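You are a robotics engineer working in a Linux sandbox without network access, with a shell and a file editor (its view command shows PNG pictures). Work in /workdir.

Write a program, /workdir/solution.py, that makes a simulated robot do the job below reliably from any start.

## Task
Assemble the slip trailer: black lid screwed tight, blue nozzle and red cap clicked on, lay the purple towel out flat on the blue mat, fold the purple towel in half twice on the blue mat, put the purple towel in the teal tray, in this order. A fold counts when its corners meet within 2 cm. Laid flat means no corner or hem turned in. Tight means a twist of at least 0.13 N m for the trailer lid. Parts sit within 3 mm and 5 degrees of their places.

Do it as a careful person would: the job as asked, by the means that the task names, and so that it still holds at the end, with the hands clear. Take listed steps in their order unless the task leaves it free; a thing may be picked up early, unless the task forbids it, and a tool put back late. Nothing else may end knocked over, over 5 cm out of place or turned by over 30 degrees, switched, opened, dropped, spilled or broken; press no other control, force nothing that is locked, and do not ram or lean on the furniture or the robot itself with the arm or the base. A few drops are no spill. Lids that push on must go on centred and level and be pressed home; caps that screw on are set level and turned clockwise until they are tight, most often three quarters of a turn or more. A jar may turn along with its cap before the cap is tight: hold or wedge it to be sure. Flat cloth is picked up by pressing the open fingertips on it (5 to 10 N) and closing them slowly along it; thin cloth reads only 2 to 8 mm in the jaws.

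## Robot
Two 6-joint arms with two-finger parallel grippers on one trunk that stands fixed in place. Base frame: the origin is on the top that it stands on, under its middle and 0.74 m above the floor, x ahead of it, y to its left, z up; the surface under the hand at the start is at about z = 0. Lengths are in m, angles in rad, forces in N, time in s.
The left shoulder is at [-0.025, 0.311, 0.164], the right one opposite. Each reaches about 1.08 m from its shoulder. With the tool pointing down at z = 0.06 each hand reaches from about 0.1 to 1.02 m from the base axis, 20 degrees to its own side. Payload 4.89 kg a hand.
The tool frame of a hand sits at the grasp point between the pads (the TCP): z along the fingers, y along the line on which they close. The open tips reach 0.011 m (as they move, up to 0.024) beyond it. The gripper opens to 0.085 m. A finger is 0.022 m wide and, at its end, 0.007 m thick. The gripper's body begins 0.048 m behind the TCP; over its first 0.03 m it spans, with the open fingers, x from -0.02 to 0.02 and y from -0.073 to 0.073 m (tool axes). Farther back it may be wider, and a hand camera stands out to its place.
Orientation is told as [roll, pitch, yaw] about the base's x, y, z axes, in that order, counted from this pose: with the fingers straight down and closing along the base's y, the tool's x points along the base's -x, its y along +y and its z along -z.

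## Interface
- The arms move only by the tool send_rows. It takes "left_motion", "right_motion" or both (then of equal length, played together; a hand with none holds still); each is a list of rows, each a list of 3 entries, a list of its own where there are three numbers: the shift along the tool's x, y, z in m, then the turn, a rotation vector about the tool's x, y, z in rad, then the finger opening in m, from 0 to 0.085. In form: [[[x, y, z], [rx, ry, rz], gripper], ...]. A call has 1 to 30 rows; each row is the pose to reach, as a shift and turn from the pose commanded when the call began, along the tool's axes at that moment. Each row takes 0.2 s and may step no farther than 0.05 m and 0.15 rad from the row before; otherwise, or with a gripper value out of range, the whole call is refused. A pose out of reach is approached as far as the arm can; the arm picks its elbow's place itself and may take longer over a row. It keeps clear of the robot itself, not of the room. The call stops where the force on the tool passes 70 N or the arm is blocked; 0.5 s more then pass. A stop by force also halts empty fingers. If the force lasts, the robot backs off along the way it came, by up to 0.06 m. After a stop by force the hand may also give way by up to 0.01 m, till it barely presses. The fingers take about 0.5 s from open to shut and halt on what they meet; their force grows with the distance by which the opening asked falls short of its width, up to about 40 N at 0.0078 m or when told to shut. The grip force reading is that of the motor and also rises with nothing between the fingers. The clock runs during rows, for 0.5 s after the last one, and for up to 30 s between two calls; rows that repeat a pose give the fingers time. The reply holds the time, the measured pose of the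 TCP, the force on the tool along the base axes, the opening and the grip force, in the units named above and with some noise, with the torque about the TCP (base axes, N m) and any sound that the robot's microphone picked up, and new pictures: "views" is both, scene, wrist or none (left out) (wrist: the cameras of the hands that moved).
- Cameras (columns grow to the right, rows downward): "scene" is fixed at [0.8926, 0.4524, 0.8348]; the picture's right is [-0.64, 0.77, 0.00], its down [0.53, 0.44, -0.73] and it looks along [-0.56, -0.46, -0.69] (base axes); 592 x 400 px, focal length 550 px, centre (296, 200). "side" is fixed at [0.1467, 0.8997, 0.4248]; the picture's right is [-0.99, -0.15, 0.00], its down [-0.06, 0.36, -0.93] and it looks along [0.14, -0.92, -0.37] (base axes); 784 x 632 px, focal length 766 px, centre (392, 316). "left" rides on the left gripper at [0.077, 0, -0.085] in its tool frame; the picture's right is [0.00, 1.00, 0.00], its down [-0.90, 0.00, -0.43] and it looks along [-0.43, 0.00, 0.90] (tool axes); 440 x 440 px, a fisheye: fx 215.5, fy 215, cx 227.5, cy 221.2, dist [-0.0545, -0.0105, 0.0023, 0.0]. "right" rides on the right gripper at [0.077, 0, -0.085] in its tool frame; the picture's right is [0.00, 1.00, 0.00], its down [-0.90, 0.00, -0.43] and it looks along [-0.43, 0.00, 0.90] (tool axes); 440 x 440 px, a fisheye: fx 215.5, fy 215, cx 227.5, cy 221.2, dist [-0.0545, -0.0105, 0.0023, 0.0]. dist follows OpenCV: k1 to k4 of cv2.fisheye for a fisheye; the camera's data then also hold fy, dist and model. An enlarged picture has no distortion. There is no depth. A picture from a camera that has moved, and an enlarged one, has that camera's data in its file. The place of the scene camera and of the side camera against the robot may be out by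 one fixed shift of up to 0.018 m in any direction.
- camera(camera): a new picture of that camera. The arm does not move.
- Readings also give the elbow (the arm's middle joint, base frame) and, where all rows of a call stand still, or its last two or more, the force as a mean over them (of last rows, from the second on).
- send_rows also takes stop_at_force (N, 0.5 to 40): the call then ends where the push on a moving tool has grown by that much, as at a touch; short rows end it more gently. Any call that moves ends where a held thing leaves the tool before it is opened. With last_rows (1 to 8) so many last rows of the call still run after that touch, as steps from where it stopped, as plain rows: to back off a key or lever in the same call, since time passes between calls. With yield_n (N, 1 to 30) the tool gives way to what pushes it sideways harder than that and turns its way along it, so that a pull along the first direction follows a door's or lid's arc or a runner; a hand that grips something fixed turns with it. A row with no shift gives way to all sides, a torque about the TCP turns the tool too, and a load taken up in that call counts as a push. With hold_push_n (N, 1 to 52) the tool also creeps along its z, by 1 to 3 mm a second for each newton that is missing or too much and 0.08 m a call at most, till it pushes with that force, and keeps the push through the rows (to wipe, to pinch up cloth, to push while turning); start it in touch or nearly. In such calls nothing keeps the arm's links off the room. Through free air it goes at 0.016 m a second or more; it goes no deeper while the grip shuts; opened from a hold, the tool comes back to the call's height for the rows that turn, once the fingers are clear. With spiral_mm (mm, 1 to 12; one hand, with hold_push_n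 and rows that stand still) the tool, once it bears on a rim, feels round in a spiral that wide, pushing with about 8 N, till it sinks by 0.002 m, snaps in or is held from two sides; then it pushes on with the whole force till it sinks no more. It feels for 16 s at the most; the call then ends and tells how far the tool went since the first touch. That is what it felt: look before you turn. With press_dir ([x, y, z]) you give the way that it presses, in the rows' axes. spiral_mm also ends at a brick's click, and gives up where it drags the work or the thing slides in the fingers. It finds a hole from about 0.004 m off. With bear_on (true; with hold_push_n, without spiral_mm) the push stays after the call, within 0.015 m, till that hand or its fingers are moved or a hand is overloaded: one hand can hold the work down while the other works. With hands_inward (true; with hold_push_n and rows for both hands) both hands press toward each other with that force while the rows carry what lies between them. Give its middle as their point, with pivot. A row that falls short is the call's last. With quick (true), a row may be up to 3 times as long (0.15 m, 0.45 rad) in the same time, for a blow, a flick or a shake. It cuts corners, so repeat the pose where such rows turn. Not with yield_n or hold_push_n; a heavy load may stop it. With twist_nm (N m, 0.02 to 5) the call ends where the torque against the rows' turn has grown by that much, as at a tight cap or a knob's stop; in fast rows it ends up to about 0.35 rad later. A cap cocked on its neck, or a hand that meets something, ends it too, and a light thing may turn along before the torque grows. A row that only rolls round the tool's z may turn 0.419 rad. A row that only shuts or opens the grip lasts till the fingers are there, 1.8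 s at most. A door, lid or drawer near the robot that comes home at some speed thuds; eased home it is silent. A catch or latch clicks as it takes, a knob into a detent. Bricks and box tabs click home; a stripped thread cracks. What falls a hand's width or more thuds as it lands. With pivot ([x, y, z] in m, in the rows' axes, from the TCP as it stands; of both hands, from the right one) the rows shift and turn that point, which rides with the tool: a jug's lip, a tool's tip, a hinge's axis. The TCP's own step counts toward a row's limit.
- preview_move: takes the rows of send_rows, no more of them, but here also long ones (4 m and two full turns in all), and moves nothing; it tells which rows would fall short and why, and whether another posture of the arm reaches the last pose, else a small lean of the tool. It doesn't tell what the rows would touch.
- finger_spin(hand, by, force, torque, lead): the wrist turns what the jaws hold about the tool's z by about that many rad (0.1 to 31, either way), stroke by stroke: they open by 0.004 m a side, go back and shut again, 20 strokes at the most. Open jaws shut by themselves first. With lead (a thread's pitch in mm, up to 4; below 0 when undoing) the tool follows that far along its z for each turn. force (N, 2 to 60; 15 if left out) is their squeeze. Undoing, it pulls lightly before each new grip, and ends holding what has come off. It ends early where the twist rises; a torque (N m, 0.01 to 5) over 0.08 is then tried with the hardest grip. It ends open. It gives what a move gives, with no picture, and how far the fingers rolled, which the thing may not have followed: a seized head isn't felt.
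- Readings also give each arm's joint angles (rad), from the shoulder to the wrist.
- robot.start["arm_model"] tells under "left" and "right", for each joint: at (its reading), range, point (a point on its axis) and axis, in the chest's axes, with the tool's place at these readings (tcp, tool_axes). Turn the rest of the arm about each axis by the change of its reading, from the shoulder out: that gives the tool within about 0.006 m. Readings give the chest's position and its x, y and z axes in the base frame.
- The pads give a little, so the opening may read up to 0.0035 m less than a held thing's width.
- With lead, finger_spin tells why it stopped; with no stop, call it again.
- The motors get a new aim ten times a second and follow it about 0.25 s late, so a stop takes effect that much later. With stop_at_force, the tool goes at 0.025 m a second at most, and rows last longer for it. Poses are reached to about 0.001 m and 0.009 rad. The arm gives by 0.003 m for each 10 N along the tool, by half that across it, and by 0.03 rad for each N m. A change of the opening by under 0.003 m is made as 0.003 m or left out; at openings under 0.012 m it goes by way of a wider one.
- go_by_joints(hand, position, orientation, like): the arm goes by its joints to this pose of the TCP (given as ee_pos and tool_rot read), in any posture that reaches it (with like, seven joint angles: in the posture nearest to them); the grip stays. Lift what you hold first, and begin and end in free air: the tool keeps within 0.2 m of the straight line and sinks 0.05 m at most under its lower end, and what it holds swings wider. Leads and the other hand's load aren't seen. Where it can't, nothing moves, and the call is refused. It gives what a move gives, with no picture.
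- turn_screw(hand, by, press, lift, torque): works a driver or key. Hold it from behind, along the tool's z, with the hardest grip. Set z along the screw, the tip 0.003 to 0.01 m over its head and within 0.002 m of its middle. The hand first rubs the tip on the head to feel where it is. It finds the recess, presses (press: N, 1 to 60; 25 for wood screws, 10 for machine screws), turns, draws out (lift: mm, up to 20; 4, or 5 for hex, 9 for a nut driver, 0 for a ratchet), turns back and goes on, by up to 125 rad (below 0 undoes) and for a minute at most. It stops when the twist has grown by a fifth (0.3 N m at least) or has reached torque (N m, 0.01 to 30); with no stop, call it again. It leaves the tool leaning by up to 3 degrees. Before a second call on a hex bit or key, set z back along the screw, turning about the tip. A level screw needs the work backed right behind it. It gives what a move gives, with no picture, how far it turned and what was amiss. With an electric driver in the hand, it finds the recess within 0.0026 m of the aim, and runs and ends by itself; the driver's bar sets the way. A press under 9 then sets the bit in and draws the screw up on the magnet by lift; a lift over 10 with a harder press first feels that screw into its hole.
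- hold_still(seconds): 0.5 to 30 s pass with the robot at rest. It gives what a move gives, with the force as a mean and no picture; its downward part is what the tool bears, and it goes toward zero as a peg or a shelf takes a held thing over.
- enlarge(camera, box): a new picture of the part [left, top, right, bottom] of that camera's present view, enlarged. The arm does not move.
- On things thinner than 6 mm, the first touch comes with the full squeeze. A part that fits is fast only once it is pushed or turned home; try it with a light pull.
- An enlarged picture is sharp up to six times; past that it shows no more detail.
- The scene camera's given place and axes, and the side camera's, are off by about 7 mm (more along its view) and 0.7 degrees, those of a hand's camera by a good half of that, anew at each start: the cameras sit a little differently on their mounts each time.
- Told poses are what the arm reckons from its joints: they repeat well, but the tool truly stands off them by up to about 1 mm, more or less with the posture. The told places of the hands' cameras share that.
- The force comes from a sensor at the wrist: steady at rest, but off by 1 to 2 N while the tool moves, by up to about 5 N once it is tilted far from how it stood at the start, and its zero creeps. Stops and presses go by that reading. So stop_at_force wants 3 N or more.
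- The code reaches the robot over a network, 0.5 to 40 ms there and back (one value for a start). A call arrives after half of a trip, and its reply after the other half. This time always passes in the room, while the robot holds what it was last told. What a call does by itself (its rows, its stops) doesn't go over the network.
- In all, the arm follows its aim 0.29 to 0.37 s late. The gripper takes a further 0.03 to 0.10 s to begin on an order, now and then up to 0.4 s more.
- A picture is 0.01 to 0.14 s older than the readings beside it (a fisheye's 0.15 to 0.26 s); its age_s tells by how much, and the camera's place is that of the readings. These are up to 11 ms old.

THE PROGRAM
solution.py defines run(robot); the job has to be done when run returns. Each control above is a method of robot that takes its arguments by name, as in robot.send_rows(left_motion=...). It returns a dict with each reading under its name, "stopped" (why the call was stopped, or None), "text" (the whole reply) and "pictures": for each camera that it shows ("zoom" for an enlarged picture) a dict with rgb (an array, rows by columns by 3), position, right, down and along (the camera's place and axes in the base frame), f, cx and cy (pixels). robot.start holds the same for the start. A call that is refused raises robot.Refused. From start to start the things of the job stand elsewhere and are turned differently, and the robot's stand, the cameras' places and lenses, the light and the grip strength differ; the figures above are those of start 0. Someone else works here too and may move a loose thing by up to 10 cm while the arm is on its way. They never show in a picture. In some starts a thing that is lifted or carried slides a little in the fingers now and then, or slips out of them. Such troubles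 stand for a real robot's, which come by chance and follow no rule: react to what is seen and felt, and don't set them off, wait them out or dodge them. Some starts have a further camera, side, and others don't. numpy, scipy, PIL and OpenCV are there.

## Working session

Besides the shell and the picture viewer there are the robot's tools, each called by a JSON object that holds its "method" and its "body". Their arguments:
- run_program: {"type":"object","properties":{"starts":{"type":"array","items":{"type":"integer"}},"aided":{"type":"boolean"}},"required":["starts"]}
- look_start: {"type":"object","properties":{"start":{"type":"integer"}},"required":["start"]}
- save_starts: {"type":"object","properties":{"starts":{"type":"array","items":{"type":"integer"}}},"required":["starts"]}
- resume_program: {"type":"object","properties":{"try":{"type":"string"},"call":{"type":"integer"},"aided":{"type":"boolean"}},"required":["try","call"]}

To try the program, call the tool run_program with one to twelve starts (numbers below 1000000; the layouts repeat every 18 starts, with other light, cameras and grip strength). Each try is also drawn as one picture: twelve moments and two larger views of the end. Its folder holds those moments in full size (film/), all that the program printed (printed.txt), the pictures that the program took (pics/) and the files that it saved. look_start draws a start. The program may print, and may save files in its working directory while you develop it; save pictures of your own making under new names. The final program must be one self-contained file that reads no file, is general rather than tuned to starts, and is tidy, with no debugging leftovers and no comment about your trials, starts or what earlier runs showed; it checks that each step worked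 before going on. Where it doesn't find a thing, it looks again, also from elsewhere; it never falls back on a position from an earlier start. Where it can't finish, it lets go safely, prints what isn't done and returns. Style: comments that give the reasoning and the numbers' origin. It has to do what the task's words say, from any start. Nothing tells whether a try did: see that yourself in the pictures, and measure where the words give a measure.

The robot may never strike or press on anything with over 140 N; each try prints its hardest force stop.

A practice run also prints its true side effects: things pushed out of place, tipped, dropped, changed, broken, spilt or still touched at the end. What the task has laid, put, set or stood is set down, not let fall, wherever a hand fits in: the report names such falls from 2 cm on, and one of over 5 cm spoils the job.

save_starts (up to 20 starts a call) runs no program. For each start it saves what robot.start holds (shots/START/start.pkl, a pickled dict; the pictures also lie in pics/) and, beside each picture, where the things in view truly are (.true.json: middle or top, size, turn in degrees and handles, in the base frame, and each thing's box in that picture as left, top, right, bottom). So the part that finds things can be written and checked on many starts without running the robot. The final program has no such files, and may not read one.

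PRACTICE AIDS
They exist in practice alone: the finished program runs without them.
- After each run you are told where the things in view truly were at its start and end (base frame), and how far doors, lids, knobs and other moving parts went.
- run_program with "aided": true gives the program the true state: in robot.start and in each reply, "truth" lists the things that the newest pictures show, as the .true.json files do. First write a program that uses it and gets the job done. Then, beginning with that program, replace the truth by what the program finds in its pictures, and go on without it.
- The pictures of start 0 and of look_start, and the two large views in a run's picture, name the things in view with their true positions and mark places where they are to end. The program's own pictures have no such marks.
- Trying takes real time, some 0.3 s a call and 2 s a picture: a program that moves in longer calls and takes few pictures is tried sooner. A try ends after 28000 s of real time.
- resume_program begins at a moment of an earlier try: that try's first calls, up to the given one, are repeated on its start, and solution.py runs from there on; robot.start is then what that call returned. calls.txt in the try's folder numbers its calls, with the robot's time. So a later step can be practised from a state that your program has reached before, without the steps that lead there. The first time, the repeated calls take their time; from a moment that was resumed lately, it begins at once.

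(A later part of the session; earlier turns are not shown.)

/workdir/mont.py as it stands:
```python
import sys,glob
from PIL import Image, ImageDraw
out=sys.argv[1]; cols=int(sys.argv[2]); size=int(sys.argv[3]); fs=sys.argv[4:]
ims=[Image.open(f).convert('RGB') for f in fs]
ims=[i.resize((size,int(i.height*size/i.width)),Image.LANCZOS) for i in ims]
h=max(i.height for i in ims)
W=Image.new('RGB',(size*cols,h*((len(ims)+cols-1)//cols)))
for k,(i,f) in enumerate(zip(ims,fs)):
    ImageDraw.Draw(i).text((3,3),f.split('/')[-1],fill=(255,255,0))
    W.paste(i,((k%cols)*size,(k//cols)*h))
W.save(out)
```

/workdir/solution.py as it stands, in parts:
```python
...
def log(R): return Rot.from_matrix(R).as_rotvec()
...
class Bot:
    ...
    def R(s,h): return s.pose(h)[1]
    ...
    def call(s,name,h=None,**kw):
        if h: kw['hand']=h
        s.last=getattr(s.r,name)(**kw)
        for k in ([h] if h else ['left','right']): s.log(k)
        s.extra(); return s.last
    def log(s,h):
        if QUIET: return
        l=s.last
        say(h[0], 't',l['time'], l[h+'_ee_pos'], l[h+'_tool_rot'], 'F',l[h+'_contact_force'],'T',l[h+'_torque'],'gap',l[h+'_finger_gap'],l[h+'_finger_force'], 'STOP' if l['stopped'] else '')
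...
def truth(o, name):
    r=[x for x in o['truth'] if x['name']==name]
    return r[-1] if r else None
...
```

```bash
cd /workdir; head -30 runs/011_start2/printed.txt | cut -c1-170; python3 mont.py v/m.png 4 380 runs/011_start2/pics/*zoom.png; python3 - <<'E'
from PIL import Image
import glob
f=sorted(glob.glob('/workdir/runs/011_start2/pics/*side.png'))[-1]
a=Image.open('/workdir/v/m.png'); b=Image.open(f).convert('RGB').crop((0,100,392,416)).resize((784,632),Image.LANCZOS); c=Image.open('/workdir/start0/pics/000_side.png').convert('RGB')
W=Image.new('RGB',(1568,a.height+632)); W.paste(a,(0,0)); W.paste(b,(0,a.height)); W.paste(c,(784,a.height)); W.save('/workdir/v/m.png')
E
```

```text
r t 99.1 [0.5801, -0.1748, 0.0967] [0.0, 0.002, -2.849] F [1.0, -0.5, 1.2] T [0.08, -0.07, -0.01] gap 0.0344 39.5 
r t 100.3 [0.5796, -0.1749, 0.0963] [0.0, 0.002, -2.849] F [0.7, -0.3, -0.7] T [0.03, 0.1, 0.0] gap 0.0465 0.1 
r t 101.5 [0.5794, -0.1752, 0.1962] [0.0, 0.002, -2.849] F [0.5, -0.2, -0.9] T [0.0, 0.09, -0.03] gap 0.0465 0.1 
   q [-1.5569 -0.1363  1.8164  0.      1.5708 -0.2569]
r t 105.7 [0.5322, -0.6267, 0.2573] [-0.005, -0.002, -2.081] F [0.2, -0.3, -0.9] T [0.05, 0.03, -0.02] gap 0.0465 0.0 
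r t 110.0 [0.2009, -0.8512, 0.2995] [0.004, 0.0, -1.3] F [0.9, -0.5, -0.5] T [0.06, 0.12, -0.01] gap 0.0465 0.1 
   q [1.1375 0.5241 1.2775 0.     1.5708 0.963 ]
l t 115.4 [0.2457, -0.2603, 0.1991] [-0.019, 0.009, -0.229] F [0.6, -0.4, 0.4] T [0.07, 0.09, 0.0] gap 0.04 0.0 
   >> ['left hand out of reach, approached as far as the arm can: row 24 (row 24: the arm would meet the other arm; short by 0.017 m and 0.052 rad)']
   T [('er lid', [0.581, -0.174, 0.083], 95.0, 0), ('nozzle', [0.222, -0.265, 0.007], 170.0, 107), ('le cap', [0.487, -0.168, 0.008], 136.0, 90)]
l t 117.0 [0.2291, -0.2668, 0.0259] [0.002, 0.002, -0.171] F [0.1, -0.2, 1.0] T [0.03, 0.02, 0.02] gap 0.04 0.1 
l t 118.4 [0.2292, -0.2667, 0.0258] [0.002, 0.002, -0.171] F [0.0, -0.1, 0.6] T [0.01, 0.01, 0.01] gap 0.0167 40.4 
   T [('er lid', [0.581, -0.174, 0.083], 95.0, 0), ('nozzle', [0.221, -0.265, 0.01], 116.0, 107), ('le cap', [0.487, -0.168, 0.008], 136.0, 90)]
   q [0.54   0.4537 1.7879 0.     1.5708 1.14  ]
l t 121.8 [0.4998, 0.0004, 0.0256] [0.0, 0.002, 0.603] F [0.2, -0.5, 1.1] T [0.06, 0.03, 0.0] gap 0.0167 39.7 
l t 123.3 [0.4996, 0.0002, 0.0254] [0.0, 0.002, 0.603] F [0.3, -0.1, 0.8] T [0.01, 0.05, 0.01] gap 0.04 0.0 
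   q [-0.5806 -0.5786  2.092   0.      1.5708 -0.5806]
l t 128.5 [0.3506, 0.45, 0.2997] [-0.004, -0.003, -0.001] F [0.4, 0.0, 0.8] T [0.01, 0.07, 0.02] gap 0.04 0.1 
   q [ 0.54    0.2936  1.6112  0.      1.5708 -0.06  ]
r t 133.4 [0.6101, -0.425, 0.2453] [-0.002, 0.0, -0.119] F [-0.1, -0.6, -0.2] T [0.05, -0.01, 0.0] gap 0.0403 0.1 
r t 137.9 [0.5005, 0.0, 0.0797] [-0.003, 0.0, 0.597] F [0.1, -0.2, 1.0] T [0.01, 0.02, 0.02] gap 0.0403 0.2 
   T [('er lid', [0.581, -0.174, 0.083], 95.0, 0), ('nozzle', [0.493, -0.005, 0.007], 160.0, 105), ('le cap', [0.487, -0.168, 0.008], 136.0, 90)]
r t 140.1 [0.4895, -0.0041, 0.0469] [0.005, -0.435, -0.349] F [0.0, 0.6, 0.3] T [-0.06, 0.01, -0.07] gap 0.0403 0.0 
r t 140.9 [0.4896, -0.0038, 0.0279] [-0.003, -0.438, -0.345] F [-0.3, 0.3, 0.4] T [-0.01, -0.04, -0.03] gap 0.0403 0.0 
r t 142.3 [0.4895, -0.0038, 0.0278] [-0.003, -0.438, -0.345] F [-0.4, 0.4, 0.5] T [-0.02, -0.05, -0.04] gap 0.0177 39.4 
   T [('er lid', [0.581, -0.174, 0.083], 95.0, 0), ('nozzle', [0.484, -0.001, 0.014], 36.0, 78), ('le cap', [0.487, -0.168, 0.008], 136.0, 90)]
axis [-0.0033  0.0008  1.    ] tilt 79.90394686037497
   q [ 0.5262  0.9612  0.7837 -1.3219  2.3498 -0.1767]
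r t 148.8 [0.5898, -0.1546, 0.1415] [-0.009, 1.395, 1.313] F [-1.4, 3.1, 1.9] T [0.21, -0.09, 0.34] gap 0.0177 39.7 
r t 149.6 [0.5898, -0.1535, 0.1315] [-0.007, 1.393, 1.314] F [-1.6, 2.6, 2.1] T [0.26, -0.1, 0.34] gap 0.0177 40.0 
```

View /workdir/v/m.png

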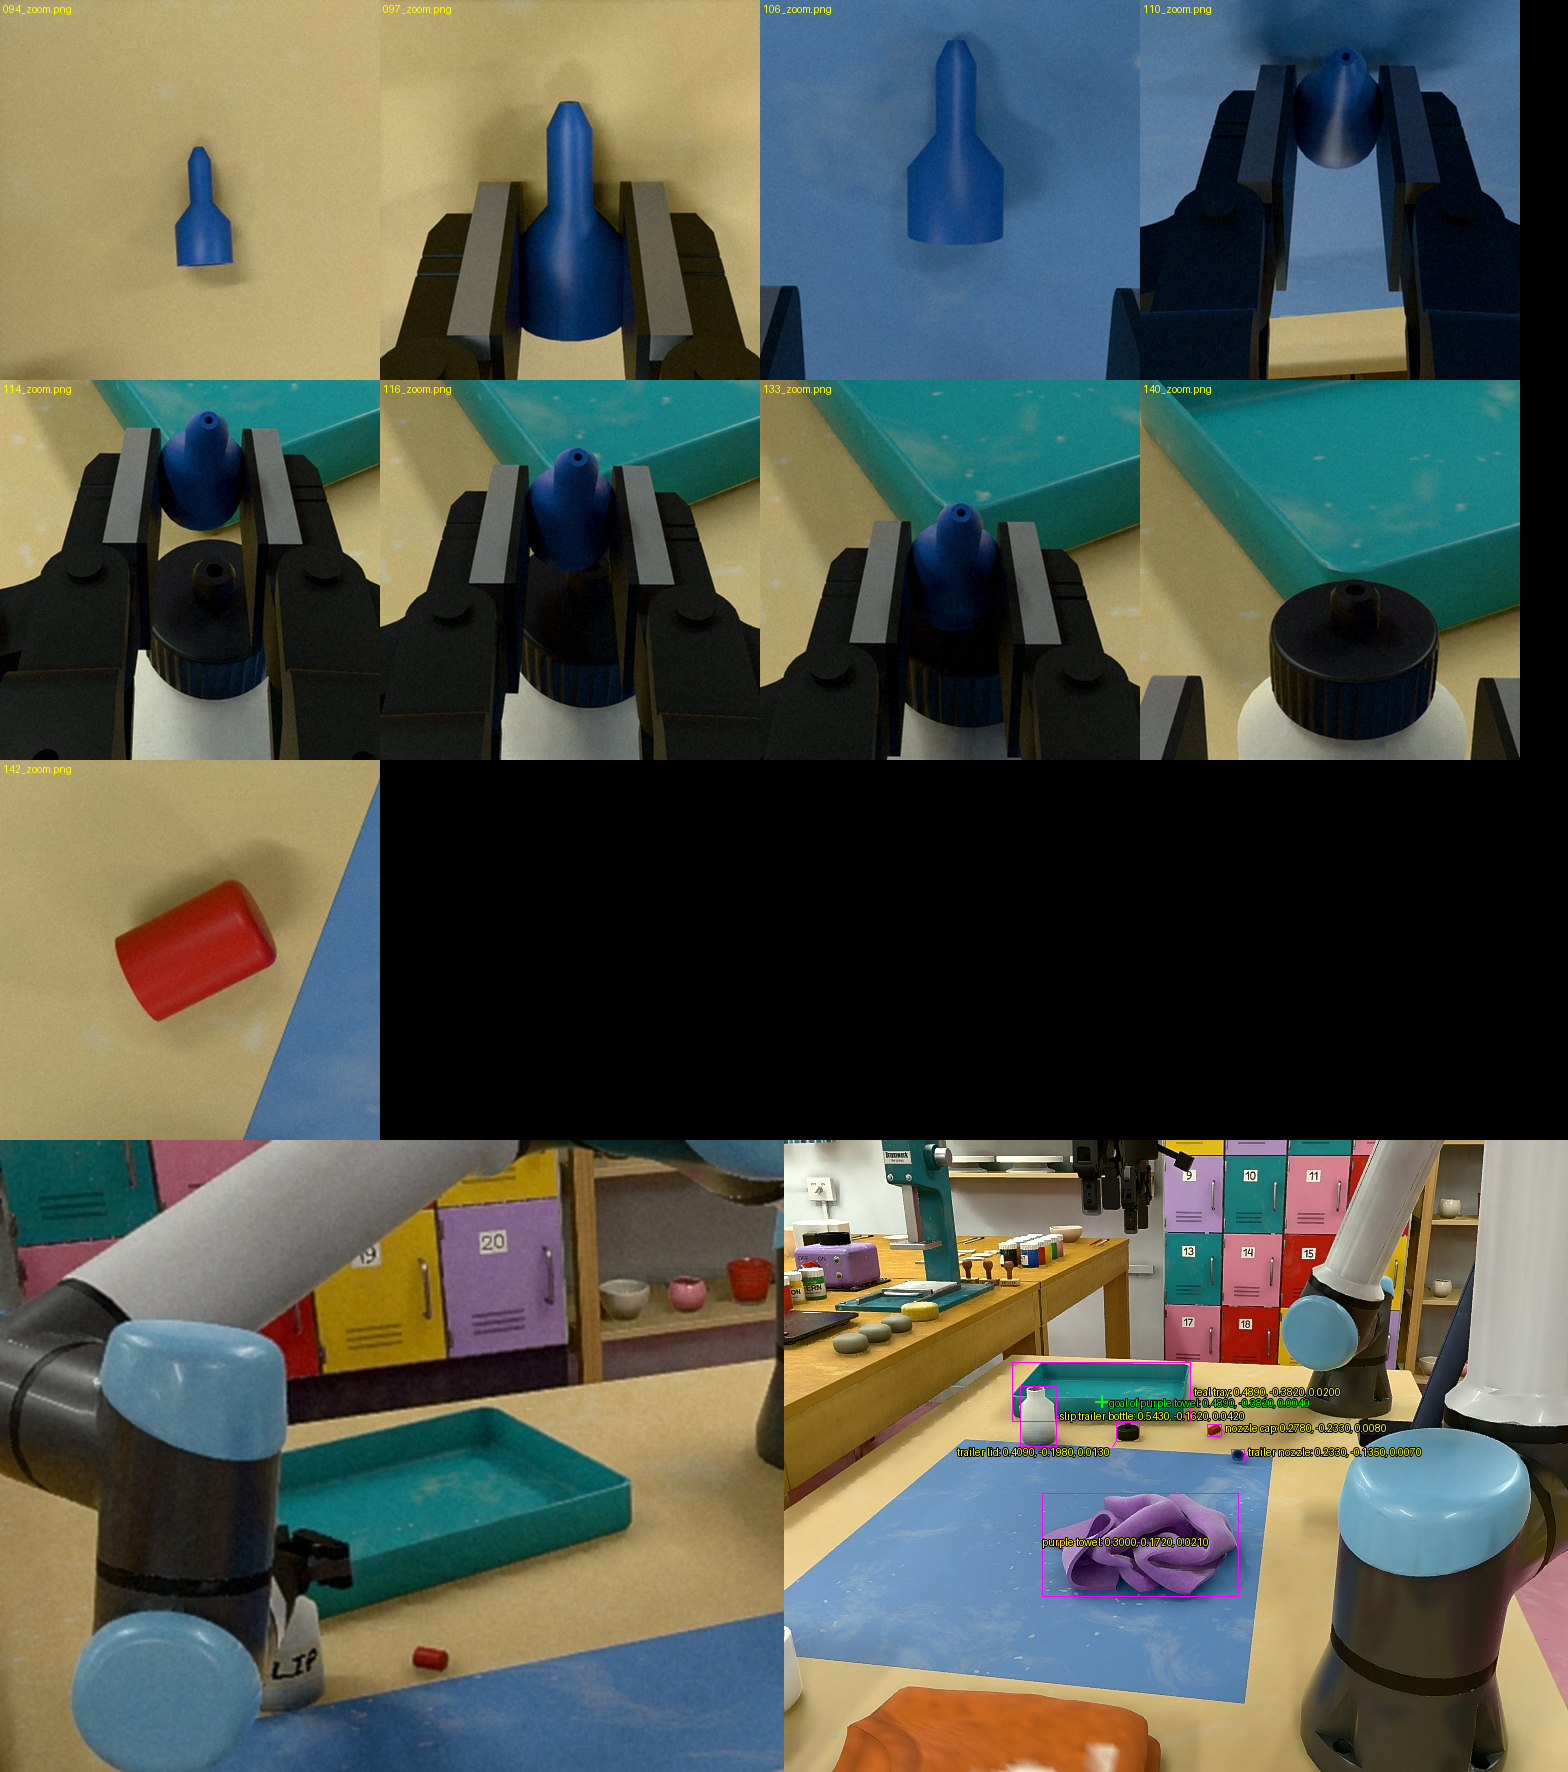

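```bash
mkdir -p /workdir/fin; cd /workdir; cat > fin/a_geometry.py <<'E'
import itertools
import math
from collections import namedtuple

import cv2
import numpy as np
from scipy.optimize import least_squares
from scipy.spatial.transform import Rotation


class Trouble(Exception):
    """A step cannot be finished; the text says why."""


# ---------------------------------------------------------------------------------------------
# Geometry
# ---------------------------------------------------------------------------------------------

X, Y, UP = np.eye(3)
FINGERS_DOWN = np.diag([-1.0, 1.0, -1.0])  # the tool's axes at roll = pitch = yaw = 0
Pose = namedtuple("Pose", "p R")  # place of the TCP; the tool's axes as columns


def vec(*numbers):
    return np.array(numbers, float)


def norm(v):
    return np.linalg.norm(v, axis=-1)


def unit(v):
    return v / norm(v)[..., None]


def flat(v):
    return v * vec(1, 1, 0)


def left_of(v):
    return np.cross(UP, v)


def heading(v):
    return math.atan2(v[1], v[0])


def toward(angle):
    return vec(math.cos(angle), math.sin(angle), 0)


def turn(rotation_vector):
    return Rotation.from_rotvec(rotation_vector).as_matrix()


def turn_between(first, second):
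    """The rotation vector, in the first frame's axes, that leads to the second frame."""
    return Rotation.from_matrix(first.T @ second).as_rotvec()


def down(yaw=0.0):
    """Fingers straight down. The hand's camera then stands on the side opposite to `yaw`."""
    return turn(yaw * UP) @ FINGERS_DOWN


def leaning(direction, angle):
    """The rotation that leans the wrist toward `direction`, about the fingertips."""
    return turn(left_of(direction) * angle)


def smooth(s):
    s = min(1.0, max(0.0, s))
    return s * s * (3 - 2 * s)


class Rectangle(namedtuple("Rectangle", "x y yaw length width")):
    """A level rectangle whose length runs along `yaw`."""

    @property
    def centre(self):
        return vec(self.x, self.y, 0)

    def corner(self, along, across):
        axis = toward(self.yaw)
        return self.centre + (along * self.length * axis + across * self.width * left_of(axis)) / 2

    def outside(self, points):
        """Distance of the points from the outline, below zero inside."""
        axis = toward(self.yaw)
        offset = points - self.centre
        over = np.stack([abs(offset @ axis) - self.length / 2,
                         abs(offset @ left_of(axis)) - self.width / 2], -1)
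        return norm(np.maximum(over, 0)) + np.minimum(over.max(-1), 0)

    @classmethod
    def around(cls, points):
        (x, y), (a, b), degrees = cv2.minAreaRect(points[:, :2].astype(np.float32))
        yaw = math.radians(degrees) + (0 if a >= b else math.pi / 2)
        return cls(x, y, (yaw + math.pi / 2) % math.pi - math.pi / 2, max(a, b), min(a, b))


E
cat > fin/b_arms.py <<'E'
# ---------------------------------------------------------------------------------------------
# The arms
# ---------------------------------------------------------------------------------------------

LEFT, RIGHT = HANDS = ("left", "right")
OPEN = 0.085
ROW_TIME, ROW_SHIFT, ROW_TURN, CALL_ROWS = 0.2, 0.049, 0.148, 30  # just inside send_rows' limits
TRAVEL_HEIGHT = 0.2  # of the TCP: the fingertips clear the assembled trailer by 0.04 m

# Link lengths, read off robot.start["arm_model"]. The left arm is the right one's mirror image.
SHOULDER = vec(0.06, -0.42, 0.164)
UPPER_ARM, FOREARM, WRIST_SIDE, WRIST_LINK, HAND_LENGTH = 0.425, 0.392, 0.134, 0.1, 0.2423
MIRROR = {RIGHT: vec(1, 1, 1), LEFT: vec(1, -1, 1)}
ROLL_RANGE = 3.0  # the last joint ends at 3.05 rad either way


def fingertip(gap):
    """How far the tips reach beyond the TCP: the fingers swing on links 0.0575 m long."""
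    return math.sqrt(0.0575**2 - (gap / 2 - 0.0055) ** 2) - 0.033


def arm_joints(hand, pose):
    """The six joint angles for a pose, elbow up, or None if it is out of reach."""
    x, z = pose.R[:, 0] * MIRROR[hand], pose.R[:, 2] * MIRROR[hand]
    wrist = pose.p * MIRROR[hand] - HAND_LENGTH * z - SHOULDER
    radius = norm(flat(wrist))
    if radius <= WRIST_SIDE:
        return None
    base = heading(wrist) - math.asin(WRIST_SIDE / radius)
    ahead, side = toward(base), left_of(toward(base))
    link = unit(np.cross(z, side))
    end = wrist - WRIST_LINK * link
    out, up = end @ ahead, end[2]
    bend = (out**2 + up**2 - UPPER_ARM**2 - FOREARM**2) / (2 * UPPER_ARM * FOREARM)
    if abs(bend) > 1:
        return None
    elbow = math.acos(bend)
    lift = math.atan2(out, up) - math.atan2(FOREARM * math.sin(elbow), UPPER_ARM + FOREARM * bend)
    return vec(base, lift, elbow, math.atan2(link[2], link @ ahead), math.acos(z @ side),
               math.atan2(-x @ np.cross(z, link), -x @ link))


def arm_shape(hand, joints):
    """The tool's pose for these joint angles, and the middles of the three wrist joints."""
    base, lift, elbow, pitch, swing, roll = joints
    ahead, side = toward(base), left_of(toward(base))
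    end = SHOULDER + sum(length * (math.sin(angle) * ahead + math.cos(angle) * UP)
                         for length, angle in ((UPPER_ARM, lift), (FOREARM, lift + elbow)))
    link = math.cos(pitch) * ahead + math.sin(pitch) * UP
    z = math.sin(swing) * np.cross(side, link) + math.cos(swing) * side
    x = -math.cos(roll) * link - math.sin(roll) * np.cross(z, link)
    wrists = end + np.cumsum([0 * side, WRIST_SIDE * side, WRIST_LINK * link], axis=0)
    x, z, wrists = x * MIRROR[hand], z * MIRROR[hand], wrists * MIRROR[hand]
    return Pose(wrists[2] + HAND_LENGTH * z, np.column_stack([x, np.cross(z, x), z])), wrists


def between(first, second):
    """The straight way from one pose to another, as a function of s from 0 to 1."""
    spin = turn_between(first.R, second.R)
    return lambda s: Pose(first.p + s * (second.p - first.p), first.R @ turn(s * spin))


def round_the_base(hand, first, second):
    """A way that keeps its distance from the arm's base and the wrist joints within range."""
    joints = [arm_joints(hand, pose) for pose in (first, second)]
    if joints[0] is None or joints[1] is None:
        return between(first, second)
    base = flat(SHOULDER * MIRROR[hand])
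    polar = [vec(heading(p - base), norm(flat(p - base)), p[2]) for p in (first.p, second.p)]

    def way(s):
        angle, radius, height = polar[0] + s * (polar[1] - polar[0])
        pose, _ = arm_shape(hand, joints[0] + s * (joints[1] - joints[0]))
        return Pose(base + radius * toward(angle) + height * UP, pose.R)

    return way


def raised(pose, by):
    return Pose(pose.p + by * UP, pose.R)


def at_height(pose, height):
    return raised(pose, height - pose.p[2])


class Arms:
    """Moves in the base frame, turned into rows; holds the newest readings."""

    def __init__(self, robot):
        self.robot = robot
        self.reply = robot.start
        self.opening = {hand: 0.0 if self.reply[hand + "_finger_force"] > 10
                        else min(OPEN, self.gap(hand)) for hand in HANDS}

    def pose(self, hand):
        axes = Rotation.from_euler("xyz", self.reply[hand + "_tool_rot"]).as_matrix()
        return Pose(vec(*self.reply[hand + "_ee_pos"]), axes @ FINGERS_DOWN)

    def gap(self, hand):
        return self.reply[hand + "_finger_gap"]

    def load(self, hand):
        """The force with which the hand presses down."""
        return self.reply[hand + "_contact_force"][2]

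    def wait(self, seconds=0.5):
        self.reply = self.robot.hold_still(seconds=seconds)

    def rows(self, hand, track):
        now = self.pose(hand)
        return [[(now.R.T @ (pose.p - now.p)).tolist(), turn_between(now.R, pose.R).tolist(),
                 float(gap)] for pose, gap in track]

    def send(self, tracks, **options):
        """One call. `tracks` holds a (pose, opening) for each row of each hand."""
        motions = {hand + "_motion": self.rows(hand, track) for hand, track in tracks.items()}
        self.reply = self.robot.send_rows(**motions, **options)
        self.opening.update({hand: track[-1][1] for hand, track in tracks.items()})
        return self.reply["stopped"]

    def follow(self, ways, gap=None, seconds=0.0, eased=True):
        """Play the hands' ways together through free air, in as few rows as the limits allow."""
        count = max(1, round(seconds / ROW_TIME))
        while True:
            times = np.linspace(0, 1, count + 1)
            times = (1 - np.cos(math.pi * times)) / 2 if eased else times
            poses = {hand: [way(s) for s in times] for hand, way in ways.items()}
            worst = max(max(norm(b.p - a.p) / ROW_SHIFT, norm(turn_between(a.R, b.R)) / ROW_TURN)
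                        for track in poses.values() for a, b in zip(track, track[1:]))
            if worst <= 0.97:
                break
            count = max(count + 1, math.ceil(count * worst))
        for rows in np.array_split(np.arange(1, count + 1), math.ceil(count / CALL_ROWS)):
            tracks = {hand: [(poses[hand][k], self.opening[hand] if gap is None else gap)
                             for k in rows] for hand in ways}
            stopped = self.send(tracks)
            # A pose out of reach stops nothing, so the place reached is checked as well.
            short = max(norm(self.pose(hand).p - tracks[hand][-1][0].p) for hand in ways)
            if stopped or short > 0.02:
                raise Trouble(f"a move ended early ({stopped or 'out of reach'})")

    def move(self, goals, gap=None, seconds=0.0):
        self.follow({hand: between(self.pose(hand), goal) for hand, goal in goals.items()},
                    gap, seconds)

    def shift(self, hands, offset, gap=None, seconds=0.0):
        self.move({hand: Pose(self.pose(hand).p + offset, self.pose(hand).R) for hand in hands},
                  gap, seconds)

    def settle(self, hand, goal, tolerance=0.0003):
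        """Long moves end a millimetre or two off; short ones take that out."""
        for _ in range(4):
            now = self.pose(hand)
            if norm(now.p - goal.p) < tolerance and norm(turn_between(now.R, goal.R)) < 0.006:
                return
            self.move({hand: goal}, seconds=0.4)

    def travel(self, hand, goal, gap=None, height=TRAVEL_HEIGHT):
        """Straight up to `height`, round to above the goal, and straight down to it."""
        start = self.pose(hand)
        if start.p[2] < height - 0.005:
            self.move({hand: at_height(start, height)})
        above = at_height(goal, max(height, goal.p[2]))
        self.follow({hand: round_the_base(hand, self.pose(hand), above)}, gap)
        if goal.p[2] < height:
            self.move({hand: goal})

    def grip(self, hands, *gaps):
        """Take the fingers through these openings, a row each, where the hands stand."""
        self.send({hand: [(self.pose(hand), gap) for gap in gaps] for hand in hands})

    def touch(self, hand, depth, force=3.0, step=0.004):
        """Sink by `depth` at the most; tell whether the hand met something on the way."""
        start = self.pose(hand)
        count = min(CALL_ROWS, math.ceil(depth / step))
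        track = [(raised(start, -depth * (k + 1) / count), self.opening[hand])
                 for k in range(count)]
        return bool(self.send({hand: track}, stop_at_force=force))

    def reaches(self, hand, goal):
        """Whether the robot finds the whole way to `goal` free of its own body."""
        above = at_height(goal, max(TRAVEL_HEIGHT, goal.p[2]))
        start = at_height(self.pose(hand), max(TRAVEL_HEIGHT, self.pose(hand).p[2]))
        way = round_the_base(hand, start, above)
        track = [(pose, self.opening[hand]) for pose in [*map(way, np.linspace(0, 1, 9)), goal]]
        try:
            reply = self.robot.preview_move(**{hand + "_motion": self.rows(hand, track)})
        except self.robot.Refused:
            return False
        return "fall short" not in reply["text"]


E
cat > fin/c_views.py <<'E'
# ---------------------------------------------------------------------------------------------
# Pictures
# ---------------------------------------------------------------------------------------------

CAMERA_PLACE = vec(0.077, 0, -0.085)  # in the tool frame, as told
CAMERA_AXES = np.array([[0, 1, 0], [-0.903, 0, -0.43], [-0.43, 0, 0.903]]).T


class View:
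    """A picture and the camera that took it. `mount` is how far the camera truly sits off its
    told place: a shift and a rotation vector along its own axes."""

    def __init__(self, picture, mount=np.zeros(6)):
        self.picture = picture
        self.rgb = picture["rgb"]
        axes = np.array([picture["right"], picture["down"], picture["along"]], float).T
        self.position = picture["position"] + axes @ mount[:3]
        self.axes = axes @ turn(mount[3:])
        self.focal = vec(picture["f"], picture.get("fy", picture["f"]))
        self.middle = vec(picture["cx"], picture["cy"])
        self.bend = picture["dist"] if picture.get("model") == "fisheye" else None

    def project(self, points):
        local = (points - self.position) @ self.axes
        if self.bend is None:
            return self.middle + self.focal * local[..., :2] / np.maximum(local[..., 2:], 1e-6)
        radius = norm(local[..., :2]) + 1e-12
        angle = np.arctan2(radius, local[..., 2])
        bent = angle * (1 + sum(k * angle ** (2 * n + 2) for n, k in enumerate(self.bend)))
        return self.middle + self.focal * local[..., :2] * (bent / radius)[..., None]

    def on_level(self, pixels, height=0.0):
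        """Where the rays through these pixels meet a level plane."""
        plane = (np.asarray(pixels, float) - self.middle) / self.focal
        if self.bend is not None:
            plane = cv2.fisheye.undistortPoints(
                plane.reshape(-1, 1, 2), np.eye(3), np.asarray(self.bend, float)).reshape(plane.shape)
        rays = np.concatenate([plane, np.ones_like(plane[..., :1])], -1) @ self.axes.T
        reach = (height - self.position[2]) / np.minimum(rays[..., 2:], -1e-3)
        return self.position + reach * rays


class Eyes:
    """The two hand cameras. The fixed ones are too far away, and the arms hide much from them."""

    def __init__(self, arms):
        self.arms = arms
        self.mount = {hand: np.zeros(6) for hand in HANDS}

    def wide(self, hand):
        self.arms.wait()  # a picture is up to 0.26 s older than the pose that comes with it
        return View(self.arms.robot.camera(camera=hand)["pictures"][hand], self.mount[hand])

    def close(self, hand, point, radius, wait=True):
        """An enlarged picture of what lies within `radius` of `point`."""
        if wait:
            self.arms.wait()
        pose = self.arms.pose(hand)
        right, below, along = (pose.R @ CAMERA_AXES).T
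        lens = dict(self.arms.robot.start["pictures"][hand]) if "pictures" in self.arms.robot.start and hand in self.arms.robot.start["pictures"] else dict(rgb=np.zeros((440,440,3)),f=215.5,fy=215,cx=227.5,cy=221.2,dist=[-0.0545,-0.0105,0.0023,0],model='fisheye')
        lens.update(position=pose.p + pose.R @ CAMERA_PLACE, right=right, down=below, along=along)
        view = View(lens, self.mount[hand])
        size = view.rgb.shape[0]
        half = np.clip(view.focal[0] * math.atan(radius / norm(point - view.position)), 25, 140)
        u, v = np.clip(view.project(point), half, size - half)
        box = [int(round(edge)) for edge in (u - half, v - half, u + half, v + half)]
        reply = self.arms.robot.enlarge(camera=hand, box=box)
        return View(reply["pictures"]["zoom"], self.mount[hand])


E
cat > fin/dev.py <<'E'
# ---- development harness (not part of the final program) ----
import pickle, os, json, re, time, traceback
np.set_printoptions(precision=4, suppress=True, linewidth=200)
_LOG=None
def say(*a):
    global _LOG
    _LOG=_LOG or open('log.txt','w'); print(*a,file=_LOG,flush=True)
class Spy:
    def __init__(s,r): s.r=r; s.start=r.start; s.Refused=r.Refused; s.n=0; s.truth={t['name']:t for t in r.start.get('truth',[])}; s.tag=''; s.last=r.start; s.keep=True
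    def __getattr__(s,name):
        def f(**kw):
            s.n+=1
            try: o=getattr(s.r,name)(**kw)
            except s.Refused as e: say(s.n,name,'REFUSED',e); raise
            for t in o.get('truth',[]) or []: s.truth[t['name']]=t
            opts={k:(v if not k.endswith('_motion') else len(v)) for k,v in kw.items()}
            if name in('camera','enlarge'):
                pic=next(iter(o['pictures'].values())); say(s.n,name,opts,s.tag)
                if s.keep: os.makedirs('d',exist_ok=True); pickle.dump(dict(pic=pic,cam=kw['camera'],tag=s.tag,truth=dict(s.truth),seen=[t['name'] for t in o.get('truth',[]) or []],last={k:v for k,v in s.last.items() if k not in('pictures','text','arm_model')}),open('d/%03d.pkl'%s.n,'wb'))
            elif name=='preview_move': say(s.n,'preview',o['text'][:200].replace('\n',' '))
            else:
                s.last=o
                for h in [h for h in HANDS if h+'_motion' in kw] or ([kw['hand']] if 'hand' in kw else []):
                    say(s.n,h[0],'t',o['time'],o[h+'_ee_pos'],o[h+'_tool_rot'],'F',o[h+'_contact_force'],'T',o[h+'_torque'],'gap',o[h+'_finger_gap'],o[h+'_finger_force'],{k:v for k,v in opts.items() if not k.endswith('_motion')} or '')
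                x=[l[:260] for l in o['text'].split('\n') if not re.match(r'(left_|right_|chest|time|left joints|right joints)',l)]
                if x: say('    >>',x)
            return o
        return f
def claim():
    Q=json.load(open('/workdir/exp/queue.json'))
    for k,v in enumerate(Q):
        try: os.mkdir('/workdir/exp/claimed/%d'%k)
        except OSError: continue
        print('VARIANT',v); return v
    print('VARIANT last',Q[-1]); return Q[-1]
E
cat > b.sh <<'E'
#!/bin/bash
# b.sh EXPFILE ['JSON variants']: library + dev harness + experiment -> solution.py
cd /workdir; cat fin/[a-y]_*.py fin/dev.py $1 > solution.py; cat fin/[a-y]_*.py fin/dev.py > lib.py; rm -rf exp/claimed; mkdir exp/claimed; echo "${2:-[0]}" > exp/queue.json; python3 -m py_compile solution.py; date
E
chmod +x b.sh; cat > exp/f1.py <<'E'
def run(robot):
    r=Spy(robot); a=Arms(r); e=Eyes(a); T=dict(r.truth); M=vec(*T['blue mat']['top'])
    def tryto(h,p,yaw,**k):
        g=Pose(p,down(yaw)); q=arm_joints(h,g)
        if q is None or abs(q[5])>3 or q[2]>2.75: return False
        a.travel(h,g,**k); return True
    a.travel(RIGHT,Pose(vec(0.45,-0.5,0.3),down()))
    for z,yaw in ((0.33,0),(0.33,1.57),(0.15,1.57),(0.15,-1.57),(0.33,-1.57)):
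        if tryto(LEFT,M+vec(0.05,0,z),yaw,height=0.15):
            r.tag='cal'; e.wide(LEFT); e.close(LEFT,M+vec(0.05,0,0),0.4,wait=False)
    a.travel(LEFT,Pose(vec(0.35,0.55,0.35),down()))
    K=M+vec(0.24,-0.275,0); j=arm_joints(RIGHT,Pose(K+0.15*UP,down()))[0]
    for yaw in (j-2.4,j-0.8,j+0.8,j+2.4):
        if tryto(RIGHT,K+0.06*toward(yaw)+0.15*UP,yaw,height=0.15):
            r.tag='cal'; e.wide(RIGHT); e.close(RIGHT,K,0.08,wait=False)
    for p,yaw in (((0.55,-0.22,0.33),1.57),((0.38,-0.22,0.33),0),((0.5,-0.3,0.33),-1.57)):
        if tryto(RIGHT,vec(*p),yaw):
            r.tag='cal'; v=e.wide(RIGHT); r.tag='survey'; e.close(RIGHT,flat(v.position)+0.04*toward(yaw),0.22,wait=False)
    for n in ('slip trailer bottle','trailer lid','trailer nozzle','nozzle cap'):
        c=vec(*r.truth[n]['centre']); out=heading(c-SHOULDER); r.tag=n
        for yaw,off in ((out,0.077),(out-1.57,0.0),(out+1.57,0.03)):
            if norm(flat(c+off*toward(yaw)-SHOULDER))>0.25 and tryto(RIGHT,flat(c)+off*toward(yaw)+0.14*UP,yaw,height=0.14): e.close(RIGHT,c,0.05)
    t=r.last['time']; print('done',t)
E
./b.sh exp/f1.py
```

```text
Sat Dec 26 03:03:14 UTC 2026
```

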